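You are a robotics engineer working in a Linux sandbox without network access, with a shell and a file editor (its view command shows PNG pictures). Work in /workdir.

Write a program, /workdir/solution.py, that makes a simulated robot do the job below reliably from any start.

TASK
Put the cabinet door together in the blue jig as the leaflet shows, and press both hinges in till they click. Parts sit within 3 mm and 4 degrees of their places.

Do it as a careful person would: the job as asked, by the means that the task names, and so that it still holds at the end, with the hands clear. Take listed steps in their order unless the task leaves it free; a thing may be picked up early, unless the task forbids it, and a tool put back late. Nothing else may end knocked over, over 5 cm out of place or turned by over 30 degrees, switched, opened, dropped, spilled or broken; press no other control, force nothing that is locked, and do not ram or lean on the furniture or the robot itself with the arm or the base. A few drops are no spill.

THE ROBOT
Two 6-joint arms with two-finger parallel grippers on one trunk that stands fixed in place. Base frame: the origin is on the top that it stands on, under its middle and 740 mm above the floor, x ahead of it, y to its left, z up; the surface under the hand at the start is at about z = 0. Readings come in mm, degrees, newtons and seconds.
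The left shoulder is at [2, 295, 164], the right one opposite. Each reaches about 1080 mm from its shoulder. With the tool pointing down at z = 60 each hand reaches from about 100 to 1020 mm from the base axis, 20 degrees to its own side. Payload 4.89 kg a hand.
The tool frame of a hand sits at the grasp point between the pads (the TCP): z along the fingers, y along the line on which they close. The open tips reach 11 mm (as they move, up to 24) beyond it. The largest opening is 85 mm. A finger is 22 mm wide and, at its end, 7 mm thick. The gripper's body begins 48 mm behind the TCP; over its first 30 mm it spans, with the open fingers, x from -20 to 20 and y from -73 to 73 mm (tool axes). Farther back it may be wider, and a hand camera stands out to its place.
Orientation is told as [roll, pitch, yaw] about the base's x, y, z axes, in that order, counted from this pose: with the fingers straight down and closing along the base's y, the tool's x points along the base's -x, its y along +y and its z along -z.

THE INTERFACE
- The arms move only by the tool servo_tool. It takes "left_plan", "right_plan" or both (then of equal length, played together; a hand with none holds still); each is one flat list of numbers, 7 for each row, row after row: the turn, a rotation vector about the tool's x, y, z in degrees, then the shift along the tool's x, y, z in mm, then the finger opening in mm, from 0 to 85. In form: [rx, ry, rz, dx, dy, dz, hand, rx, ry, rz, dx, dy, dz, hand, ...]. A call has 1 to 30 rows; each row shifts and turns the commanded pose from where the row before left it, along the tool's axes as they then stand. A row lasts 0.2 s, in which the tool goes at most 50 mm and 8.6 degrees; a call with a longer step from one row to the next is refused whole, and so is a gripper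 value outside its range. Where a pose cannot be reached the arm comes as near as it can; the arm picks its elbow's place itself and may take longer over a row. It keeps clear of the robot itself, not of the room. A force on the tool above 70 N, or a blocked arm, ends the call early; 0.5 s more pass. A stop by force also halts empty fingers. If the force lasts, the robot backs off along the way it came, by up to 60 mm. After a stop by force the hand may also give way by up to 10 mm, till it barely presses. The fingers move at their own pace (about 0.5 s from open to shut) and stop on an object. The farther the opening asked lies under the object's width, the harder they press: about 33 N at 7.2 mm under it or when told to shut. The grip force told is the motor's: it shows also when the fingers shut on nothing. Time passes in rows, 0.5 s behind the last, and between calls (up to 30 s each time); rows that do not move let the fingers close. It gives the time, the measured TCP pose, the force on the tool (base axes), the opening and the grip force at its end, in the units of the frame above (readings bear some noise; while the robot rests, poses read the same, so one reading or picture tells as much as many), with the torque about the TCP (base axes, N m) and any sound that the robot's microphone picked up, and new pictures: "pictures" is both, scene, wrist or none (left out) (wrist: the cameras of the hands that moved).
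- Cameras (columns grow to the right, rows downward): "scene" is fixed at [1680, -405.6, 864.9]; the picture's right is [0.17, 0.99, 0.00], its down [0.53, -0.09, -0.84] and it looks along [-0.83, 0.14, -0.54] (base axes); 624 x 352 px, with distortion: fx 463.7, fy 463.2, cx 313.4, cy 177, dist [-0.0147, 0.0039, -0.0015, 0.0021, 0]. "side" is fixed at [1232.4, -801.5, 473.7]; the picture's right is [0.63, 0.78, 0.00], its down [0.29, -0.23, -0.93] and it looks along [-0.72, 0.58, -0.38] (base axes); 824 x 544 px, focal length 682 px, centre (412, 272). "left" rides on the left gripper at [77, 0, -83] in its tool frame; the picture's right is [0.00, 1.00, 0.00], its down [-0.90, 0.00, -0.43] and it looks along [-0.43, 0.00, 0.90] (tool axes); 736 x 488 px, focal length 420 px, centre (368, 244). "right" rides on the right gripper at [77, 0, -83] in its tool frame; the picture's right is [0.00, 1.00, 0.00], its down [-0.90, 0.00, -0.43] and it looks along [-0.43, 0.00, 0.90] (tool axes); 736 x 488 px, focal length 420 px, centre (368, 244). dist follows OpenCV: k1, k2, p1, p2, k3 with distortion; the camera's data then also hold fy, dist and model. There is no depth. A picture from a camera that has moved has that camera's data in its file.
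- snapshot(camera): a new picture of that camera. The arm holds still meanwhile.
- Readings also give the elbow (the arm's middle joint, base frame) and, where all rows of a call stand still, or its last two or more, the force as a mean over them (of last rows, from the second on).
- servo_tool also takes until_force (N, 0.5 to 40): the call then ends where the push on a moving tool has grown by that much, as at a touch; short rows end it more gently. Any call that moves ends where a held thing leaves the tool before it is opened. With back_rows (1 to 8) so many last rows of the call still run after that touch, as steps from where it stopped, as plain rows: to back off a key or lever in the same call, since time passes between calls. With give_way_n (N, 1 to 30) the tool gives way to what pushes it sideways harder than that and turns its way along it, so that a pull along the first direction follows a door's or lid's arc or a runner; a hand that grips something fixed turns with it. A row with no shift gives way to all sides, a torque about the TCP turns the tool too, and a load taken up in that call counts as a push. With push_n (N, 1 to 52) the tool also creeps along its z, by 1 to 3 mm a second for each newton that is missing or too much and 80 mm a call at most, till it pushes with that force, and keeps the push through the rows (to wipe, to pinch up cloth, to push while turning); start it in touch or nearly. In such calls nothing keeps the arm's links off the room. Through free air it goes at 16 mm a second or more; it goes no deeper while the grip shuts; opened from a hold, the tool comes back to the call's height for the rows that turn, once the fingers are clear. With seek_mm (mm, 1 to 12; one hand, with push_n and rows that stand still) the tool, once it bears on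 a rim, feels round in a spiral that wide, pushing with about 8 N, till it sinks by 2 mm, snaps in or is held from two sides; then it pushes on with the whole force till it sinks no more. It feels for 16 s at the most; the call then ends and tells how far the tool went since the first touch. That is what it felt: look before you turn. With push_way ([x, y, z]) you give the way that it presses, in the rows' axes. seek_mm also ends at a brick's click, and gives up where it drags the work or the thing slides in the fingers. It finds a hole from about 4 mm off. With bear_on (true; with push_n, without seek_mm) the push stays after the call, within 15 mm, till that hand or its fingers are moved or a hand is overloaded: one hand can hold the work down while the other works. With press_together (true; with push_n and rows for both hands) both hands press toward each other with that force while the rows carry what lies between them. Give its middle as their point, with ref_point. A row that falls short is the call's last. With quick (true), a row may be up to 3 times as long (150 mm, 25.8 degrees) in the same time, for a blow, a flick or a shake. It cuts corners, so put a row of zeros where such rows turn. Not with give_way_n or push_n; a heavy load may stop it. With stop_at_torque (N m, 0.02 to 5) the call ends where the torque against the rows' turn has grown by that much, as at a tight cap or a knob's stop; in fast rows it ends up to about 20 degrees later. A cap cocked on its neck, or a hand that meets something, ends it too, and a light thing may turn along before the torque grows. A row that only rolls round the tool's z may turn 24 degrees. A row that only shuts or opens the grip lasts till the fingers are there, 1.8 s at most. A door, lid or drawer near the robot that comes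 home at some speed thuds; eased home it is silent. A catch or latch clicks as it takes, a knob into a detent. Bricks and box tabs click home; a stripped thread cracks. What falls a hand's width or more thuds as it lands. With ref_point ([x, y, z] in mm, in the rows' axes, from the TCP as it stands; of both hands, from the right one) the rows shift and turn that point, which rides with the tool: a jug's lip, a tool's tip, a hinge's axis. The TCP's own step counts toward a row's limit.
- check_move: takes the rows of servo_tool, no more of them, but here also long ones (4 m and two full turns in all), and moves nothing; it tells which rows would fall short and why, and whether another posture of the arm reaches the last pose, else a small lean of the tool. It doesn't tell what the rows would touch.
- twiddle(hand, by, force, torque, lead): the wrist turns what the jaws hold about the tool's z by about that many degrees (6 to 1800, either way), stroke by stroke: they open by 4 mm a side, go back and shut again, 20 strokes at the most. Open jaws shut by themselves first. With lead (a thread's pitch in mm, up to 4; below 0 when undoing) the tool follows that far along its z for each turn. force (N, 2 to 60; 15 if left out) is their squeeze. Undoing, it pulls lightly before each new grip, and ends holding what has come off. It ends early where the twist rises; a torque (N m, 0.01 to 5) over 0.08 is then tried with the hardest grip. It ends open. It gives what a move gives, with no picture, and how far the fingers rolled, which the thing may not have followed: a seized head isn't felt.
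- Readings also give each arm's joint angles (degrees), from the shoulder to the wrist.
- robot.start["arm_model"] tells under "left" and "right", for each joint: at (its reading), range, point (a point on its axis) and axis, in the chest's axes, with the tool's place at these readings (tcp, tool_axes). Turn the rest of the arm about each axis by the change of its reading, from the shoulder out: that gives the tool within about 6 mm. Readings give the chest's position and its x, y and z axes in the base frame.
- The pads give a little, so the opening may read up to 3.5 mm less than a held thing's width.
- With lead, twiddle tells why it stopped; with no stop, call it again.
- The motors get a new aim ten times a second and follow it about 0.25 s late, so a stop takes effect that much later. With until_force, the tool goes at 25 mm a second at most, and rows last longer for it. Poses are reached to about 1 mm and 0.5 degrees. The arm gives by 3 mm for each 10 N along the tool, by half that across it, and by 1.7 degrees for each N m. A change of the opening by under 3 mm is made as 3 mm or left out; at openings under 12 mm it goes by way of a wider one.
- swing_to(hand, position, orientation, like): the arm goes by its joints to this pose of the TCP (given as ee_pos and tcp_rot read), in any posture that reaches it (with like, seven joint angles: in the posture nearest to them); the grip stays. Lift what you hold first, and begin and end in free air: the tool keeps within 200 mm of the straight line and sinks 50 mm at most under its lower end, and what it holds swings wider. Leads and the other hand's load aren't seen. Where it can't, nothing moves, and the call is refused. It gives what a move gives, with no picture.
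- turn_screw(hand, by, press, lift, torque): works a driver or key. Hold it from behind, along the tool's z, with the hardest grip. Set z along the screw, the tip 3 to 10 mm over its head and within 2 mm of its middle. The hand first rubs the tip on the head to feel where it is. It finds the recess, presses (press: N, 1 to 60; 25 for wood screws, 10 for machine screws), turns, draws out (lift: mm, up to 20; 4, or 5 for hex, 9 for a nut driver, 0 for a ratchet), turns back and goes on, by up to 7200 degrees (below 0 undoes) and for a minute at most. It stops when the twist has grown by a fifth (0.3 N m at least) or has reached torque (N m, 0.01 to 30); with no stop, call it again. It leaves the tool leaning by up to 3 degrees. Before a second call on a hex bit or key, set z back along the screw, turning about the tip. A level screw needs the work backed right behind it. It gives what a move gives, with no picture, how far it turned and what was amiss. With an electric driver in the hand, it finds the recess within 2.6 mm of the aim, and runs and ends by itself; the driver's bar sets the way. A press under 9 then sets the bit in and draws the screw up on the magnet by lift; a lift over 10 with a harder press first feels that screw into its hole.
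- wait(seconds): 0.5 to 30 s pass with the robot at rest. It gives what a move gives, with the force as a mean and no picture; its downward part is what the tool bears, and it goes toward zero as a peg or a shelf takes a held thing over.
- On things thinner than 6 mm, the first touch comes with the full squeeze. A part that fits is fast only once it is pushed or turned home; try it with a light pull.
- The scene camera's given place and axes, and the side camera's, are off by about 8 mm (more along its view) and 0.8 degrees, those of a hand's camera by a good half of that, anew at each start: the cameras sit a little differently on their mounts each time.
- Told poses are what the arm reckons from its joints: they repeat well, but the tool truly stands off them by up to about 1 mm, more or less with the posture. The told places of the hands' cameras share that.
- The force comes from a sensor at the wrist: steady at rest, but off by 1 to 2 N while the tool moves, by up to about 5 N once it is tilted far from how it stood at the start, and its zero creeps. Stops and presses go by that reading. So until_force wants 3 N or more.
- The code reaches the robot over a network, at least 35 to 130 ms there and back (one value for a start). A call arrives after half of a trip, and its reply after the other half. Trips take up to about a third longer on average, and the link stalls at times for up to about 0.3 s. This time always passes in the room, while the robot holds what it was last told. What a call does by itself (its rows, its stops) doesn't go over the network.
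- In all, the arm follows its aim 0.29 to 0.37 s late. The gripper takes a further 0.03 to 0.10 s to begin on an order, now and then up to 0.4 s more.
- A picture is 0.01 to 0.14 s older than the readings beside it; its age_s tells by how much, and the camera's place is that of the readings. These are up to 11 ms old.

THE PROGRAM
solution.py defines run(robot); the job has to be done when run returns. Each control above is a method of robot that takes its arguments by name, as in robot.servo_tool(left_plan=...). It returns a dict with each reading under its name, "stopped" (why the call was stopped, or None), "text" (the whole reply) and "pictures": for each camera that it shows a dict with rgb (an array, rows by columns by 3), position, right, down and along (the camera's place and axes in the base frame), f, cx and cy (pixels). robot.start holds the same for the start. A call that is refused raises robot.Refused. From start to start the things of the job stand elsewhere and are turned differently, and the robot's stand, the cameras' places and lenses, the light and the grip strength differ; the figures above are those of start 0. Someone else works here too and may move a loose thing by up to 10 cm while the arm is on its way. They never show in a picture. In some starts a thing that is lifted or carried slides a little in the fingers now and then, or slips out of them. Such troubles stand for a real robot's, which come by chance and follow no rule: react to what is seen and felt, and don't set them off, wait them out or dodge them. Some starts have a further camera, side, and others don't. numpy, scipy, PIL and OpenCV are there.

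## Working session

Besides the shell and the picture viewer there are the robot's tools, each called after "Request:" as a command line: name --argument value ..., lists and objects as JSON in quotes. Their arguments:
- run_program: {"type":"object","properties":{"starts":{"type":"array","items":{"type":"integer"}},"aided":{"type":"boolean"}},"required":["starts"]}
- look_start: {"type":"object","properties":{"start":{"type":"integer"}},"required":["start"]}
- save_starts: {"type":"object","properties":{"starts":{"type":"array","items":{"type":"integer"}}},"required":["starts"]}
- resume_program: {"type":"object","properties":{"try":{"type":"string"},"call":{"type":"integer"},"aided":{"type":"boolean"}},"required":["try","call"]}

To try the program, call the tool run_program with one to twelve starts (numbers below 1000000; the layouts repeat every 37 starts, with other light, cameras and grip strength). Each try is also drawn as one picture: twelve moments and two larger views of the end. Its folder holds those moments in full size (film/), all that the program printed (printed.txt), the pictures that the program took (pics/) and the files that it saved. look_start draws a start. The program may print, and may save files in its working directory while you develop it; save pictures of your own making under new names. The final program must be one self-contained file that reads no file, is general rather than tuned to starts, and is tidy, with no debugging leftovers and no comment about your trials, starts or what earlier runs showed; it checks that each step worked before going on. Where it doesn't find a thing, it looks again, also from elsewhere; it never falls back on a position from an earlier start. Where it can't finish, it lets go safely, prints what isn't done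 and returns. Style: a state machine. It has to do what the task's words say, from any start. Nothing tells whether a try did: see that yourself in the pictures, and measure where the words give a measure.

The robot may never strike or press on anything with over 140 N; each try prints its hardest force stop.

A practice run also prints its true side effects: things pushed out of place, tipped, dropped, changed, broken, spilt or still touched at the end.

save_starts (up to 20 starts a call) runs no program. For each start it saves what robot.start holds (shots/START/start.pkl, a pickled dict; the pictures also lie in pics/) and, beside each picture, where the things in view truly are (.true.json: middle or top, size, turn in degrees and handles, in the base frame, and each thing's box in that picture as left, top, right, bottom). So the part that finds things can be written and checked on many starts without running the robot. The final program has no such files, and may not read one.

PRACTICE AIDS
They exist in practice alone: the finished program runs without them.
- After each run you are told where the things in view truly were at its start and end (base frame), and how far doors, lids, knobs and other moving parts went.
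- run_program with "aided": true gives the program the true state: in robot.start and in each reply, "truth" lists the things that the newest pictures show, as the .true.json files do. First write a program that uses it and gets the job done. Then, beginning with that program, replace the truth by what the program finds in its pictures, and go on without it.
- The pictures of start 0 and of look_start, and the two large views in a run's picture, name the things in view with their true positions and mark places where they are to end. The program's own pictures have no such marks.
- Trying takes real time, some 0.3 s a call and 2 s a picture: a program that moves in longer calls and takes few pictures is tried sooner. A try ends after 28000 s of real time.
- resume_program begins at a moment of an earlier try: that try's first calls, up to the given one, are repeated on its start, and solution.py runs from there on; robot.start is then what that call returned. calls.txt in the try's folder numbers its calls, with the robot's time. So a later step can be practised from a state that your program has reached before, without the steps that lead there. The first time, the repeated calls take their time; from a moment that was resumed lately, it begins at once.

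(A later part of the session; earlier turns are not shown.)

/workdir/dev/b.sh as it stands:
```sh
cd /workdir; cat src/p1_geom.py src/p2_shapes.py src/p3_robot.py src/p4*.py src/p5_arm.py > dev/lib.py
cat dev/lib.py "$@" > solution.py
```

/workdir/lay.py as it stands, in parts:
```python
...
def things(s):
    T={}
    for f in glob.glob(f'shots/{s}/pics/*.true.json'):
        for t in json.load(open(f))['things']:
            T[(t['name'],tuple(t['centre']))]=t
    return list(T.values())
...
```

```bash
cd /workdir && cat dev/fake.py lay.py dev/mont.py; ls runs/006_start21 runs/006_start21/pics | head -50; cat runs/006_start21/printed.txt | head -30
```

```text
import sys,pickle,time;sys.path.insert(0,'/workdir')
import numpy as np
np.set_printoptions(precision=2,suppress=True,linewidth=170)
from lay import things
def truthT(t,S):
    return S.shift(t['centre'])@S.turn(S.Z,t['yaw'])
class Fake:
    """kinematic stand-in for the robot: no pictures"""
    class Refused(Exception):pass
    def __init__(s,n,S):
        s.S=S;s.start=pickle.load(open(f'/workdir/shots/{n}/start.pkl','rb'));s.r=dict(s.start);s.L={h:S.Linkage(h,s.start) for h in S.HANDS}
        s.T={h:S.pose(S.Rotation.from_euler('xyz',s.r[h+'_tcp_rot'],degrees=True).as_matrix(),s.r[h+'_ee_pos'])@S.DOWN for h in S.HANDS}
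    def servo_tool(s,**kw):
        S=s.S;s.r=dict(s.r)
        for h in S.HANDS:
            if h+'_plan' in kw:
                rows=np.reshape(kw[h+'_plan'],(-1,7));assert len(rows)<=30
                for r in rows:
                    assert np.linalg.norm(r[:3])<8.6 and np.linalg.norm(r[3:6])<50,r
                    s.T[h]=s.T[h]@S.from_step(np.r_[r[3:6],r[:3]])
                s.r['time_s']+=len(rows)*.2+.6;s.r[h+'_opening']=rows[-1,6]
                s.r[h+'_ee_pos']=s.T[h][:3,3];s.r[h+'_tcp_rot']=S.Rotation.from_matrix((s.T[h]@S.DOWN)[:3,:3]).as_euler('xyz',degrees=True)
                s.r[h+'_joint angles']=np.insert(s.L[h].joints(s.T[h])[0],2,0)
        return s.r
    def snapshot(s,camera):
        p=dict(s.start['pictures'][camera])
        if camera in s.T:
            C=s.T[camera]@s.S.CAMERA;p.update(position=C[:3,3],right=C[:3,0],down=C[:3,1],along=C[:3,2])
        return {'pictures':{camera:p}}
import json,glob,numpy as np,pickle,sys
def things(s):
    T={}
    for f in glob.glob(f'shots/{s}/pics/*.true.json'):
        for t in json.load(open(f))['things']:
            T[(t['name'],tuple(t['centre']))]=t
    return list(T.values())
if __name__=='__main__':
  for s in range(int(sys.argv[1]),int(sys.argv[2])):
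    T=things(s); st=pickle.load(open(f'shots/{s}/start.pkl','rb'))
    b=([t for t in T if t['name']=='door kit board']+[dict(centre=[534,-187,17],yaw=135,size='??')])[0]
    j=([t for t in T if t['name']=='door jig']+[dict(centre=0,yaw=0)])[0]
    print('---',s,list(st['pictures']),'board',b['centre'],b['yaw'],b['size'],'jig',j['centre'],j['yaw'],'L',st['left_ee_pos'],'R',st['right_ee_pos'], 'scene',st['pictures']['scene']['position'])
    a=np.radians(b['yaw']);R=np.array([[np.cos(a),np.sin(a)],[-np.sin(a),np.cos(a)]])
    for t in sorted(T,key=lambda t:t['name']):
        if t is b: continue
        p=R@(np.array(t['centre'][:2])-b['centre'][:2])
        print('   %-15s %7.0f %7.0f z %4.0f yaw %5.0f tilt %3.0f'%(t['name'],*p,t['centre'][2],(t['yaw']-b['yaw']+180)%360-180,t['tilt']),t['size'],t['foot_top_z'],{k:v for k,v in t.items() if k not in('name','centre','size','yaw','tilt','foot_top_z','box')} or '')
import cv2,sys,numpy as np
def mont(files,out='/workdir/pics/m.png',cols=2,scale=1.0,flip=False,label=True):
    ims=[]
    for f in files:
        i=cv2.imread(f) if isinstance(f,str) else f
        if flip:i=i[::-1,::-1].copy()
        i=cv2.resize(i,None,fx=scale,fy=scale,interpolation=cv2.INTER_CUBIC if scale>1 else cv2.INTER_AREA)
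        if label and isinstance(f,str): cv2.putText(i,'/'.join(f.split('/')[-3:]).replace('/pics',''),(3,14),0,.45,(0,255,255),1)
        ims.append(i)
    H=max(i.shape[0] for i in ims);W=max(i.shape[1] for i in ims)
    ims=[cv2.copyMakeBorder(i,0,H-i.shape[0],0,W-i.shape[1],0) for i in ims]
    while len(ims)%cols: ims.append(np.zeros_like(ims[0]))
    cv2.imwrite(out,np.vstack([np.hstack(ims[i:i+cols]) for i in range(0,len(ims),cols)]))
if __name__=='__main__':
    mont(sys.argv[3:],cols=int(sys.argv[1]),scale=float(sys.argv[2]))
runs/006_start21:
calls.txt
film
film.png
pics
printed.txt
solution.py

runs/006_start21/pics:
000_left.json
000_left.png
000_right.json
000_right.png
000_scene.json
000_scene.png
000_side.json
000_side.png
1 [0, 0, 0, 0, 0, 0, 85] {} -> [564.0, -405.1, 371.7] [0.0, 0.1, 0.0] [-0.2, 0.1, 0.2] None 0.9
1 [0, 0, 0, 0, 0.3, 0, 85] {} -> [564.0, -405.1, 371.7] [0.0, 0.1, 0.0] [0.2, -0.1, -0.1] None 1.8
1 [0, 0, 0, 0, 0.3, 0, 85] {} -> [564.0, -405.1, 371.7] [0.0, 0.1, 0.0] [0.1, -0.1, 0.0] None 2.6
1 [0, 0, 0, 0, 0.3, 0, 85] {} -> [564.4, -404.3, 371.7] [0.0, 0.1, 0.0] [-0.1, -0.3, -0.1] None 3.5
1 [0, 0, 0, 0, -0.3, 0, 85] {} -> [564.4, -404.4, 371.7] [0.0, 0.1, 0.0] [-0.2, -0.1, -0.1] None 4.3
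1 [0, 0, 0, 0, -0.3, 0, 85] {} -> [564.1, -405.2, 371.4] [0.0, 0.1, 0.0] [0.5, -0.2, -0.4] None 5.2
1 [0, 0, 0, 0, -0.3, 0, 85] {} -> [564.1, -405.2, 371.5] [0.0, 0.1, 0.0] [0.4, 0.1, -0.2] None 6.0
1 [0, 0, 0, 0, 0, 0, 85] {} -> [564.1, -405.2, 371.4] [0.0, 0.1, 0.0] [-0.1, 0.2, 0.0] None 6.8
1 [0, 0, 0, 1, 0, 0, 85] {} -> [563.0, -405.0, 371.5] [0.0, 0.1, 0.0] [0.1, -0.3, 0.2] None 7.7
1 [0, 0, 0, -1, 0, 0, 85] {} -> [564.2, -405.4, 371.6] [0.0, 0.1, 0.0] [0.3, 0.2, -0.5] None 8.5
1 [0, 0, 0, 0, 0, 1, 85] {} -> [564.0, -405.2, 370.6] [0.0, 0.1, 0.0] [0.3, -0.2, 0.0] None 9.4
1 [0, 0, 0, 0, 0, -1, 85] {} -> [564.1, -405.0, 371.6] [0.0, 0.1, 0.0] [0.2, -0.7, -0.7] None 10.2
1 [0.3, 0, 0, 0, 0, 0, 85] {} -> [564.1, -405.0, 371.5] [0.0, 0.1, 0.0] [0.2, -0.3, -0.3] None 11.1
1 [-0.3, 0, 0, 0, 0, 0, 85] {} -> [564.1, -405.0, 371.5] [0.0, 0.1, 0.0] [0.4, -0.2, -0.5] None 11.9
1 [0, 0, 0.3, 0, 0, 0, 85] {} -> [564.1, -405.0, 371.5] [0.0, 0.1, 0.0] [0.3, -0.4, -0.5] None 12.8
1 [0, 0, -0.3, 0, 0, 0, 85] {} -> [564.1, -405.0, 371.5] [0.0, 0.1, 0.0] [0.1, -0.3, -0.2] None 13.7
1 [0, 0, 0, 40, 0, 0, 85] {} -> [524.2, -404.7, 372.0] [0.1, -0.1, 0.0] [0.1, 0.1, 0.3] None 14.5
1 [0, 0, 0, 0, 0, 0, 85] {} -> [524.4, -404.6, 371.9] [0.0, 0.1, 0.0] [0.3, 0.2, 0.4] None 15.4
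1 [0, 0, 0, -40, 0, 0, 85] {} -> [564.0, -404.9, 371.1] [0.0, 0.2, -0.1] [-0.6, 0.0, 0.4] None 16.2
1 [0, 0, 0, 0, 0, 0, 85] {} -> [563.9, -404.7, 371.9] [0.0, 0.1, 0.0] [-0.6, 0.0, 0.4] None 17.1
8 [0, 0, 0, 20, 0, 0, 0] {} -> [403.7, -404.8, 371.9] [0.1, 0.0, 0.0] [0.1, 0.1, -0.2] None 19.3
8 [0, 0, 0, 0, 0, 40.2375, 0] {} -> [403.6, -404.6, 50.1] [0.1, 0.2, 0.0] [0.1, -0.1, 0.4] None 21.6
20 [0, 0, 0, 0, 0, 2, 0] {'until_force': 4} -> [403.6, -404.7, 24.0] [0.1, 0.1, 0.0] [0.3, -0.3, 1.3] stopped in row 16 (right hand): the force on the tool changed by as much as was asked; the commanded pose now lies on the row's line, as far along as the tool got 25.3
time_s: 25.3
left_ee_pos: [560.0, 34.5, 303.6]
left_tcp_rot: [0.0, 0.0, 0.0]
left_ft_force: [-0.4, 0.4, 0.1]
left_ft_torque: [-0.04, -0.07, 0.01]
left_opening: 85.3
left_gripper_force: 0.1
```

View /workdir/start0/pics/000_side.png

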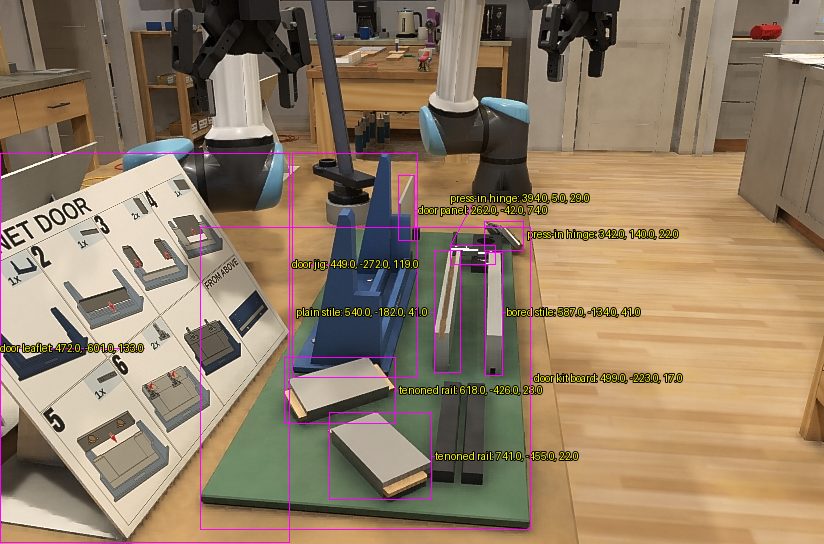

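Request:
run_program --starts '[0]' --aided true

```text
start 0: the program ran to its end; ended at 39 s after 17 calls; force stops 0; side effects: none; picture: runs/007_start0/film.png
truly, at the start (base frame, mm): plain stile middle [540.0, -182.0, 41.0], turned 135.0 degrees; tenoned rail middle [618.0, -426.0, 28.0], turned 172.0 degrees; tenoned rail middle [741.0, -455.0, 22.0], turned 85.0 degrees; door panel middle [262.0, -42.0, 74.0], turned 135.0 degrees; bored stile middle [587.0, -134.0, 41.0], turned -45.0 degrees; press-in hinge middle [394.0, 5.0, 29.0], turned -45.0 degrees; press-in hinge middle [342.0, 140.0, 22.0], turned 100.0 degrees; door leaflet middle [472.0, -601.0, 133.0], turned 131.0 degrees; door jig middle [449.0, -272.0, 119.0], turned 135.0 degrees; door kit board middle [499.0, -223.0, 17.0], turned 135.0 degrees
truly, at the end (base frame, mm): plain stile middle [540.0, -182.0, 41.0], turned 135.0 degrees; tenoned rail middle [618.0, -426.0, 28.0], turned 172.0 degrees; tenoned rail middle [741.0, -455.0, 22.0], turned 85.0 degrees; door panel middle [262.0, -42.0, 74.0], turned 135.0 degrees; bored stile middle [587.0, -134.0, 41.0], turned -45.0 degrees; press-in hinge middle [394.0, 5.0, 29.0], turned -45.0 degrees; press-in hinge middle [342.0, 140.0, 22.0], turned 100.0 degrees; door jig middle [449.0, -272.0, 119.0], turned 135.0 degrees; door kit board middle [499.0, -223.0, 17.0], turned 135.0 degrees
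kit [ 511.1 -211.8    0.     0.     0.   135. ] 1.3330202612110447
left ((420, -20, 400), (280, 20, 0), array([1., 0., 0.])) [[420. -21. 399.]] 6.7 [ 30.6 -46.7 146.5 142.7  74.4 171. ]
left ((200, -200, 400), (200, 0, 30), array([-0., -1., -0.])) [[ 200. -199.  400.]] 11.2 [ 8.9 19.1 81.4 61.6 49.4 39. ]
left ((300, -20, 370), (310, -30, 0), array([-0., -1., -0.])) [[299. -19. 371.]] 17.8 [ 25.2  -4.1 106.7  92.6  68.3  68.8]
right ((-60, -30, 470), (-60, -20, 0), array([-0., -1., -0.])) [[-60. -30. 470.]] 25.5 [ 13.6  26.   53.5  56.2 103.6 -28.6]
right ((-260, -40, 390), (-320, -70, 0), array([-0., -1., -0.])) [[-260.  -39.  390.]] 28.8 [  1.7  37.   49.5  76.3 110.3 -39.9]
right ((-280, -110, 390), (-300, -40, 0), array([-1., -0., -0.])) [[-274. -102.  385.]] 33.2 [-9.1 54.2 16.6 48.6 83.8 38.7]
right ((60, -40, 470), (30, 0, 0), array([ 1., -1.,  0.])) [[ 60. -39. 470.]] 39.2 [ 31.6  15.   71.6  68.3 115.9 -54.5]
```

```bash
cd /workdir && ls runs/007_start0/pics runs/007_start0; cat runs/007_start0/calls.txt | cut -c1-200 | head -30; python3 dev/mont.py 3 0.8 $(ls runs/007_start0/pics/*.png | grep -v 000_)
```

```text
runs/007_start0:
calls.txt
film
film.png
pics
printed.txt
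solution.py
survey.pkl

runs/007_start0/pics:
000_left.json
000_left.png
000_right.json
000_right.png
000_scene.json
000_scene.png
000_side.json
000_side.png
003_left.json
003_left.png
005_left.json
005_left.png
010_left.json
010_left.png
014_right.json
014_right.png
017_right.json
017_right.png
019_right.json
019_right.png
022_right.json
022_right.png
1 6.7 s servo_tool
2 6.8 s snapshot
3 11.2 s servo_tool
4 11.3 s snapshot
5 14.4 s servo_tool
6 16.1 s servo_tool
7 17.8 s servo_tool
8 17.9 s snapshot
9 22.1 s servo_tool
10 25.5 s servo_tool
11 25.6 s snapshot
12 28.8 s servo_tool
13 28.9 s snapshot
14 33.2 s servo_tool
15 33.3 s snapshot
16 39.2 s servo_tool
17 39.3 s snapshot
```

View /workdir/pics/m.png

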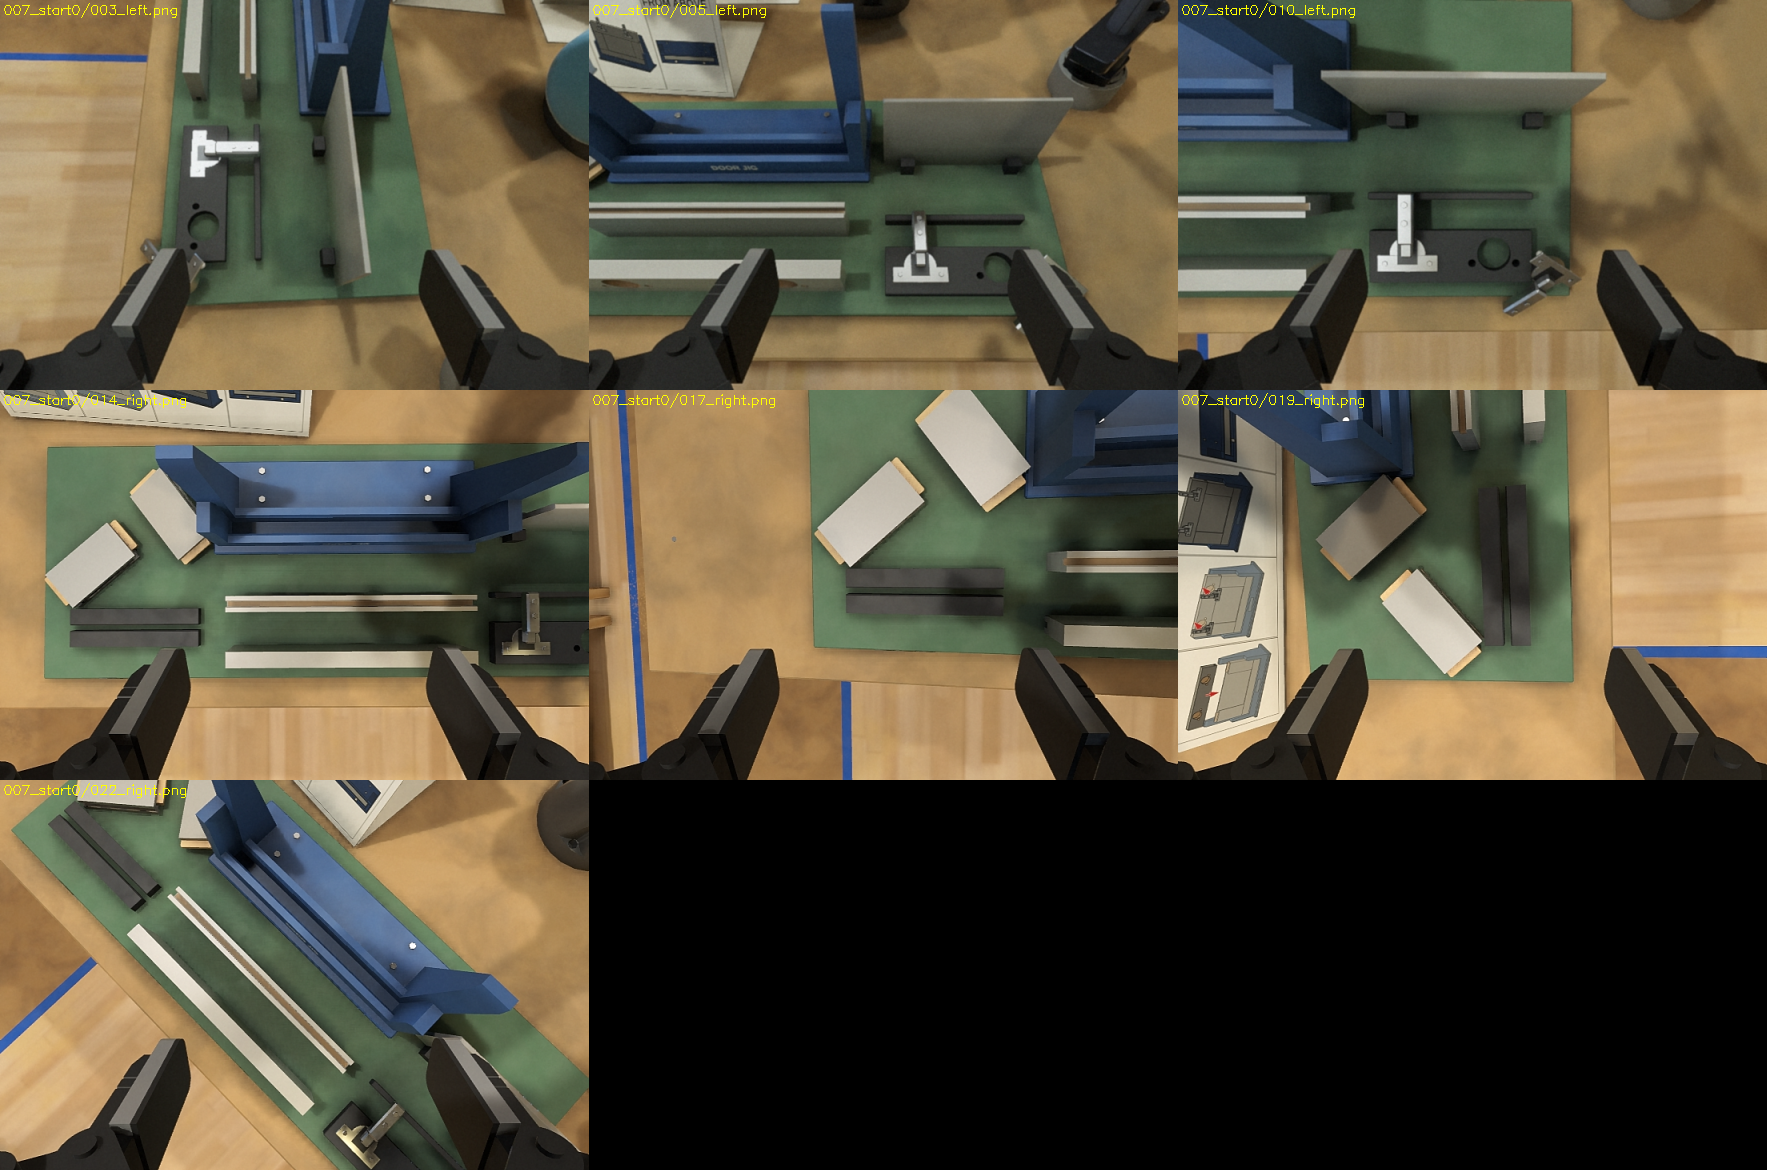

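```bash
cd /workdir && sed -i "s/^        print(a.hand,args.*$//; s/^    print('kit'.*$//" dev/t2.py && sh dev/b.sh dev/t2.py && tail -22 solution.py
```

```text
        return None
def run(robot):
    cell=Cell(robot)
    views=[cell.view(c,p) for c,p in robot.start['pictures'].items() if c!='side']
    cell.kit.pose,m=spot_kit(views)

    cell.unknown=Solids.around([box((-520,520),(-220,170),(0,150)),box((-200,200),(0,140),(0,250))]).at(cell.kit.pose)
    L,R=cell.arms['left'],cell.arms['right'];out=[]
    def look(a,*args):
        v=cell.look_from(a,*map(np.array,args))
        if v is None: print('no view',args);return

        v.image=None;out.append(v)
    look(L,(420,-20,400),(280,20,0),X)
    look(L,(200,-200,400),(200,0,30),-Y)
    look(L,(300,-20,370),(310,-30,0),-Y)
    L.travel(cell.kit.pose@shift(450,-200,380)@axes(-Z,-X))
    look(R,(-60,-30,470),(-60,-20,0),-Y)
    look(R,(-260,-40,390),(-320,-70,0),-Y)
    look(R,(-280,-110,390),(-300,-40,0),-X)
    look(R,(60,-40,470),(30,0,0),X-Y)
    import pickle;pickle.dump((cell.kit.pose,[(v.camera,v.told,v.balls) for v in out]),open('survey.pkl','wb'))
```

Request:
run_program --starts '[1,2,4,5,8,13,16,19,23,25,26]' --aided true

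```text
start 1: the program ran to its end; ended at 42 s after 19 calls; force stops 0; side effects: none; picture: runs/008_start1/film.png
truly, at the start (base frame, mm): plain stile middle [575.0, -146.0, 41.0], turned 135.0 degrees; tenoned rail middle [781.0, -418.0, 22.0], turned 23.0 degrees; tenoned rail middle [670.0, -366.0, 22.0], turned 139.0 degrees; door panel middle [297.0, -7.0, 74.0], turned 135.0 degrees; bored stile middle [622.0, -99.0, 41.0], turned -45.0 degrees; press-in hinge middle [404.0, 7.0, 29.0], turned 120.0 degrees; press-in hinge middle [421.0, 148.0, 22.0], turned -53.0 degrees; door leaflet middle [514.0, -565.0, 133.0], turned 129.0 degrees; door jig middle [484.0, -237.0, 119.0], turned 135.0 degrees; door kit board middle [534.0, -187.0, 17.0], turned 135.0 degrees
truly, at the end (base frame, mm): plain stile middle [575.0, -146.0, 41.0], turned 135.0 degrees; tenoned rail middle [781.0, -418.0, 22.0], turned 23.0 degrees; tenoned rail middle [670.0, -366.0, 22.0], turned 139.0 degrees; door panel middle [297.0, -7.0, 74.0], turned 135.0 degrees; bored stile middle [622.0, -99.0, 41.0], turned -45.0 degrees; press-in hinge middle [404.0, 7.0, 29.0], turned 120.0 degrees; press-in hinge middle [421.0, 148.0, 22.0], turned -53.0 degrees; door jig middle [484.0, -237.0, 119.0], turned 135.0 degrees; door kit board middle [534.0, -187.0, 17.0], turned 135.0 degrees

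start 2: the program ran to its end; ended at 45 s after 17 calls; force stops 0; side effects: none; picture: runs/008_start2/film.png
truly, at the start (base frame, mm): plain stile middle [504.0, -146.0, 41.0], turned 135.0 degrees; tenoned rail middle [731.0, -306.0, 36.0], turned -5.0 degrees; tenoned rail middle [821.0, -326.0, 22.0], turned 29.0 degrees; door panel middle [226.0, -7.0, 74.0], turned 135.0 degrees; bored stile middle [551.0, -99.0, 41.0], turned -45.0 degrees; press-in hinge middle [358.0, 40.0, 29.0], turned -45.0 degrees; press-in hinge middle [235.0, 197.0, 17.0], turned -128.0 degrees; door jig middle [414.0, -237.0, 119.0], turned 135.0 degrees; door leaflet middle [515.0, -642.0, 133.0], turned 131.0 degrees; door kit board middle [463.0, -187.0, 17.0], turned 135.0 degrees
truly, at the end (base frame, mm): plain stile middle [504.0, -146.0, 41.0], turned 135.0 degrees; tenoned rail middle [731.0, -306.0, 36.0], turned -5.0 degrees; tenoned rail middle [821.0, -326.0, 22.0], turned 29.0 degrees; door panel middle [226.0, -7.0, 74.0], turned 135.0 degrees; bored stile middle [551.0, -99.0, 41.0], turned -45.0 degrees; press-in hinge middle [358.0, 40.0, 29.0], turned -45.0 degrees; press-in hinge middle [235.0, 197.0, 17.0], turned -128.0 degrees; door jig middle [414.0, -237.0, 119.0], turned 135.0 degrees; door kit board middle [463.0, -187.0, 17.0], turned 135.0 degrees

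start 4: the program ran to its end; ended at 36 s after 15 calls; force stops 0; side effects: none; picture: runs/008_start4/film.png
truly, at the start (base frame, mm): plain stile middle [575.0, -146.0, 41.0], turned 135.0 degrees; tenoned rail middle [713.0, -444.0, 28.0], turned -96.0 degrees; tenoned rail middle [698.0, -350.0, 22.0], turned -22.0 degrees; door panel middle [297.0, -7.0, 74.0], turned 135.0 degrees; bored stile middle [622.0, -99.0, 41.0], turned -45.0 degrees; press-in hinge middle [429.0, 40.0, 29.0], turned -45.0 degrees; press-in hinge middle [221.0, -65.0, 24.0], turned 41.0 degrees; door leaflet middle [527.0, -591.0, 133.0], turned 140.0 degrees; carton leaflet middle [296.0, -687.0, 133.0], turned -45.0 degrees; door jig middle [484.0, -237.0, 119.0], turned 135.0 degrees; door kit board middle [534.0, -187.0, 17.0], turned 135.0 degrees
truly, at the end (base frame, mm): plain stile middle [575.0, -146.0, 41.0], turned 135.0 degrees; tenoned rail middle [713.0, -444.0, 28.0], turned -96.0 degrees; tenoned rail middle [698.0, -350.0, 22.0], turned -22.0 degrees; door panel middle [297.0, -7.0, 74.0], turned 135.0 degrees; bored stile middle [622.0, -99.0, 41.0], turned -45.0 degrees; press-in hinge middle [429.0, 40.0, 29.0], turned -45.0 degrees; press-in hinge middle [221.0, -65.0, 24.0], turned 41.0 degrees; door jig middle [484.0, -237.0, 119.0], turned 135.0 degrees; door kit board middle [534.0, -187.0, 17.0], turned 135.0 degrees

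start 5: the program ran to its end; ended at 36 s after 15 calls; force stops 0; side effects: none; picture: runs/008_start5/film.png
truly, at the start (base frame, mm): plain stile middle [653.0, -235.0, 41.0], turned 136.0 degrees; tenoned rail middle [784.0, -404.0, 22.0], turned -144.0 degrees; tenoned rail middle [794.0, -209.0, 19.0], turned 36.0 degrees; door panel middle [297.0, -7.0, 74.0], turned 135.0 degrees; bored stile middle [622.0, -99.0, 41.0], turned -45.0 degrees; press-in hinge middle [429.0, 40.0, 29.0], turned -45.0 degrees; press-in hinge middle [356.0, 159.0, 27.0], turned 38.0 degrees; door jig middle [484.0, -237.0, 119.0], turned 135.0 degrees; door kit board middle [534.0, -187.0, 17.0], turned 135.0 degrees; door leaflet middle [550.0, -610.0, 133.0], turned 134.0 degrees
truly, at the end (base frame, mm): plain stile middle [653.0, -235.0, 41.0], turned 136.0 degrees; tenoned rail middle [784.0, -404.0, 22.0], turned -144.0 degrees; tenoned rail middle [794.0, -209.0, 19.0], turned 36.0 degrees; door panel middle [297.0, -7.0, 74.0], turned 135.0 degrees; bored stile middle [622.0, -99.0, 41.0], turned -45.0 degrees; press-in hinge middle [429.0, 40.0, 29.0], turned -45.0 degrees; press-in hinge middle [356.0, 159.0, 27.0], turned 38.0 degrees; door jig middle [484.0, -237.0, 119.0], turned 135.0 degrees; door kit board middle [534.0, -187.0, 17.0], turned 135.0 degrees

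start 8: the program ran to its end; ended at 36 s after 15 calls; force stops 0; side effects: none; picture: runs/008_start8/film.png
truly, at the start (base frame, mm): plain stile middle [427.0, 199.0, 10.0], turned 136.0 degrees; tenoned rail middle [776.0, -205.0, 22.0], turned 36.0 degrees; tenoned rail middle [864.0, -405.0, 18.0], turned 49.0 degrees; door panel middle [262.0, 28.0, 74.0], turned 135.0 degrees; bored stile middle [587.0, -64.0, 41.0], turned -45.0 degrees; press-in hinge middle [394.0, 76.0, 29.0], turned -45.0 degrees; press-in hinge middle [229.0, 193.0, 17.0], turned -106.0 degrees; door leaflet middle [548.0, -569.0, 133.0], turned 135.0 degrees; door jig middle [449.0, -201.0, 119.0], turned 135.0 degrees; door kit board middle [499.0, -152.0, 17.0], turned 135.0 degrees
truly, at the end (base frame, mm): plain stile middle [427.0, 199.0, 10.0], turned 136.0 degrees; tenoned rail middle [776.0, -205.0, 22.0], turned 36.0 degrees; tenoned rail middle [864.0, -405.0, 18.0], turned 49.0 degrees; door panel middle [262.0, 28.0, 74.0], turned 135.0 degrees; bored stile middle [587.0, -64.0, 41.0], turned -45.0 degrees; press-in hinge middle [394.0, 76.0, 29.0], turned -45.0 degrees; press-in hinge middle [229.0, 193.0, 17.0], turned -106.0 degrees; door jig middle [449.0, -201.0, 119.0], turned 135.0 degrees; door kit board middle [499.0, -152.0, 17.0], turned 135.0 degrees

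start 13: the program ran to its end; ended at 46 s after 17 calls; force stops 0; side effects: none; picture: runs/008_start13/film.png
truly, at the start (base frame, mm): plain stile middle [498.0, -129.0, 41.0], turned -47.0 degrees; tenoned rail middle [540.0, -263.0, 50.0], turned -45.0 degrees; tenoned rail middle [794.0, -433.0, 25.0], turned 67.0 degrees; door panel middle [226.0, -7.0, 74.0], turned 135.0 degrees; bored stile middle [551.0, -99.0, 41.0], turned -45.0 degrees; press-in hinge middle [358.0, 40.0, 29.0], turned -45.0 degrees; press-in hinge middle [253.0, 115.0, 29.0], turned 14.0 degrees; door jig middle [414.0, -237.0, 119.0], turned 135.0 degrees; door leaflet middle [487.0, -609.0, 133.0], turned 136.0 degrees; door kit board middle [463.0, -187.0, 17.0], turned 135.0 degrees
truly, at the end (base frame, mm): plain stile middle [498.0, -129.0, 41.0], turned -47.0 degrees; tenoned rail middle [540.0, -263.0, 50.0], turned -45.0 degrees; tenoned rail middle [794.0, -433.0, 25.0], turned 67.0 degrees; door panel middle [226.0, -7.0, 74.0], turned 135.0 degrees; bored stile middle [551.0, -99.0, 41.0], turned -45.0 degrees; press-in hinge middle [358.0, 40.0, 29.0], turned -45.0 degrees; press-in hinge middle [253.0, 115.0, 29.0], turned 14.0 degrees; door jig middle [414.0, -237.0, 119.0], turned 135.0 degrees; door kit board middle [463.0, -187.0, 17.0], turned 135.0 degrees

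start 16: the program ran to its end; ended at 36 s after 15 calls; force stops 0; side effects: none; picture: runs/008_start16/film.png
truly, at the start (base frame, mm): plain stile middle [540.0, -182.0, 41.0], turned 135.0 degrees; tenoned rail middle [610.0, -329.0, 73.0], turned 133.0 degrees; tenoned rail middle [741.0, -345.0, 36.0], turned -36.0 degrees; door panel middle [262.0, -42.0, 74.0], turned 135.0 degrees; bored stile middle [587.0, -134.0, 41.0], turned -45.0 degrees; press-in hinge middle [394.0, 5.0, 29.0], turned -45.0 degrees; press-in hinge middle [200.0, -63.0, 24.0], turned -134.0 degrees; door leaflet middle [550.0, -674.0, 133.0], turned 131.0 degrees; door jig middle [449.0, -272.0, 119.0], turned 135.0 degrees; door kit board middle [499.0, -223.0, 17.0], turned 135.0 degrees; carton leaflet middle [261.0, -722.0, 133.0], turned -45.0 degrees
truly, at the end (base frame, mm): plain stile middle [540.0, -182.0, 41.0], turned 135.0 degrees; tenoned rail middle [610.0, -329.0, 73.0], turned 133.0 degrees; tenoned rail middle [741.0, -345.0, 36.0], turned -36.0 degrees; door panel middle [262.0, -42.0, 74.0], turned 135.0 degrees; bored stile middle [587.0, -134.0, 41.0], turned -45.0 degrees; press-in hinge middle [394.0, 5.0, 29.0], turned -45.0 degrees; press-in hinge middle [200.0, -63.0, 24.0], turned -134.0 degrees; door jig middle [449.0, -272.0, 119.0], turned 135.0 degrees; door kit board middle [499.0, -223.0, 17.0], turned 135.0 degrees

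start 19: the program ran to its end; ended at 43 s after 18 calls; force stops 0; side effects: none; picture: runs/008_start19/film.png
truly, at the start (base frame, mm): plain stile middle [564.0, -162.0, 41.0], turned 140.0 degrees; tenoned rail middle [691.0, -365.0, 22.0], turned 175.0 degrees; tenoned rail middle [798.0, -400.0, 22.0], turned 56.0 degrees; door panel middle [262.0, 28.0, 74.0], turned 135.0 degrees; bored stile middle [587.0, -64.0, 41.0], turned -45.0 degrees; press-in hinge middle [394.0, 76.0, 29.0], turned -45.0 degrees; press-in hinge middle [343.0, 195.0, 27.0], turned -44.0 degrees; door jig middle [449.0, -201.0, 119.0], turned 135.0 degrees; door kit board middle [499.0, -152.0, 17.0], turned 135.0 degrees; door leaflet middle [509.0, -565.0, 133.0], turned 133.0 degrees
truly, at the end (base frame, mm): plain stile middle [564.0, -162.0, 41.0], turned 140.0 degrees; tenoned rail middle [691.0, -365.0, 22.0], turned 175.0 degrees; tenoned rail middle [798.0, -400.0, 22.0], turned 56.0 degrees; door panel middle [262.0, 28.0, 74.0], turned 135.0 degrees; bored stile middle [587.0, -64.0, 41.0], turned -45.0 degrees; press-in hinge middle [394.0, 76.0, 29.0], turned -45.0 degrees; press-in hinge middle [343.0, 195.0, 27.0], turned -44.0 degrees; door jig middle [449.0, -201.0, 119.0], turned 135.0 degrees; door kit board middle [499.0, -152.0, 17.0], turned 135.0 degrees

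start 23: the program ran to its end; ended at 35 s after 15 calls; force stops 0; side effects: none; picture: runs/008_start23/film.png
truly, at the start (base frame, mm): plain stile middle [575.0, -146.0, 41.0], turned 135.0 degrees; tenoned rail middle [746.0, -278.0, 38.0], turned -34.0 degrees; tenoned rail middle [685.0, -351.0, 24.0], turned -69.0 degrees; door panel middle [297.0, -7.0, 74.0], turned 135.0 degrees; bored stile middle [622.0, -99.0, 41.0], turned -45.0 degrees; press-in hinge middle [429.0, 40.0, 29.0], turned -45.0 degrees; press-in hinge middle [331.0, 157.0, 27.0], turned 44.0 degrees; door leaflet middle [534.0, -572.0, 133.0], turned 133.0 degrees; door jig middle [484.0, -237.0, 119.0], turned 135.0 degrees
truly, at the end (base frame, mm): plain stile middle [575.0, -146.0, 41.0], turned 135.0 degrees; tenoned rail middle [746.0, -278.0, 38.0], turned -34.0 degrees; tenoned rail middle [685.0, -351.0, 24.0], turned -69.0 degrees; door panel middle [297.0, -7.0, 74.0], turned 135.0 degrees; bored stile middle [622.0, -99.0, 41.0], turned -45.0 degrees; press-in hinge middle [429.0, 40.0, 29.0], turned -45.0 degrees; press-in hinge middle [331.0, 157.0, 27.0], turned 44.0 degrees; door jig middle [484.0, -237.0, 119.0], turned 135.0 degrees; door kit board middle [534.0, -187.0, 17.0], turned 135.0 degrees

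start 25: the program ran to its end; ended at 36 s after 15 calls; force stops 0; side effects: none; picture: runs/008_start25/film.png
truly, at the start (base frame, mm): plain stile middle [575.0, -146.0, 41.0], turned 135.0 degrees; tenoned rail middle [756.0, -397.0, 22.0], turned -160.0 degrees; tenoned rail middle [780.0, -471.0, 31.0], turned -72.0 degrees; door panel middle [297.0, -7.0, 74.0], turned 135.0 degrees; bored stile middle [622.0, -99.0, 41.0], turned -45.0 degrees; press-in hinge middle [429.0, 40.0, 29.0], turned -45.0 degrees; press-in hinge middle [301.0, 121.0, 24.0], turned 136.0 degrees; door jig middle [484.0, -237.0, 119.0], turned 135.0 degrees; door leaflet middle [573.0, -638.0, 133.0], turned 131.0 degrees; door kit board middle [534.0, -187.0, 17.0], turned 135.0 degrees
truly, at the end (base frame, mm): plain stile middle [575.0, -146.0, 41.0], turned 135.0 degrees; tenoned rail middle [756.0, -397.0, 22.0], turned -160.0 degrees; tenoned rail middle [780.0, -471.0, 31.0], turned -72.0 degrees; door panel middle [297.0, -7.0, 74.0], turned 135.0 degrees; bored stile middle [622.0, -99.0, 41.0], turned -45.0 degrees; press-in hinge middle [429.0, 40.0, 29.0], turned -45.0 degrees; press-in hinge middle [301.0, 121.0, 24.0], turned 136.0 degrees; door jig middle [484.0, -237.0, 119.0], turned 135.0 degrees; door kit board middle [534.0, -187.0, 17.0], turned 135.0 degrees

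start 26: the program ran to its end; ended at 43 s after 19 calls; force stops 0; side effects: none; picture: runs/008_start26/film.png
truly, at the start (base frame, mm): plain stile middle [610.0, -181.0, 41.0], turned 135.0 degrees; tenoned rail middle [792.0, -463.0, 22.0], turned -171.0 degrees; tenoned rail middle [698.0, -405.0, 28.0], turned -65.0 degrees; door panel middle [332.0, -42.0, 74.0], turned 135.0 degrees; bored stile middle [657.0, -134.0, 41.0], turned -45.0 degrees; press-in hinge middle [340.0, 162.0, 14.0], turned 156.0 degrees; press-in hinge middle [390.0, 19.0, 29.0], turned 174.0 degrees; door jig middle [520.0, -272.0, 119.0], turned 135.0 degrees; door kit board middle [569.0, -223.0, 17.0], turned 135.0 degrees; door leaflet middle [621.0, -685.0, 133.0], turned 129.0 degrees
truly, at the end (base frame, mm): plain stile middle [610.0, -181.0, 41.0], turned 135.0 degrees; tenoned rail middle [792.0, -463.0, 22.0], turned -171.0 degrees; tenoned rail middle [698.0, -405.0, 28.0], turned -65.0 degrees; door panel middle [332.0, -42.0, 74.0], turned 135.0 degrees; bored stile middle [657.0, -134.0, 41.0], turned -45.0 degrees; press-in hinge middle [340.0, 162.0, 14.0], turned 156.0 degrees; press-in hinge middle [390.0, 19.0, 29.0], turned 174.0 degrees; door jig middle [520.0, -272.0, 119.0], turned 135.0 degrees; door kit board middle [569.0, -223.0, 17.0], turned 135.0 degrees
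```

```bash
cd /workdir && grep -l "carton" shots/*/pics/*.true.json | cut -d/ -f2 | sort -un | tr '\n' ' '; python3 - <<'E'
import sys;sys.path.insert(0,'.')
from lay import things
import collections
c=collections.Counter(t['name'] for s in range(27) for t in things(s));print(c)
E
ls shots/4/pics shots/16/pics; python3 dev/mont.py 2 1.4 shots/4/pics/*scene.png shots/16/pics/*scene.png
```

```text
4 7 12 16 20 Counter({'tenoned rail': 54, 'press-in hinge': 54, 'plain stile': 27, 'door panel': 27, 'bored stile': 27, 'door jig': 27, 'door leaflet': 26, 'door kit board': 26, 'carton leaflet': 5})
shots/16/pics:
000_left.json
000_left.png
000_left.true.json
000_right.json
000_right.png
000_right.true.json
000_scene.json
000_scene.png
000_scene.true.json
000_side.json
000_side.png
000_side.true.json

shots/4/pics:
000_left.json
000_left.png
000_left.true.json
000_right.json
000_right.png
000_right.true.json
000_scene.json
000_scene.png
000_scene.true.json
000_side.json
000_side.png
000_side.true.json
```

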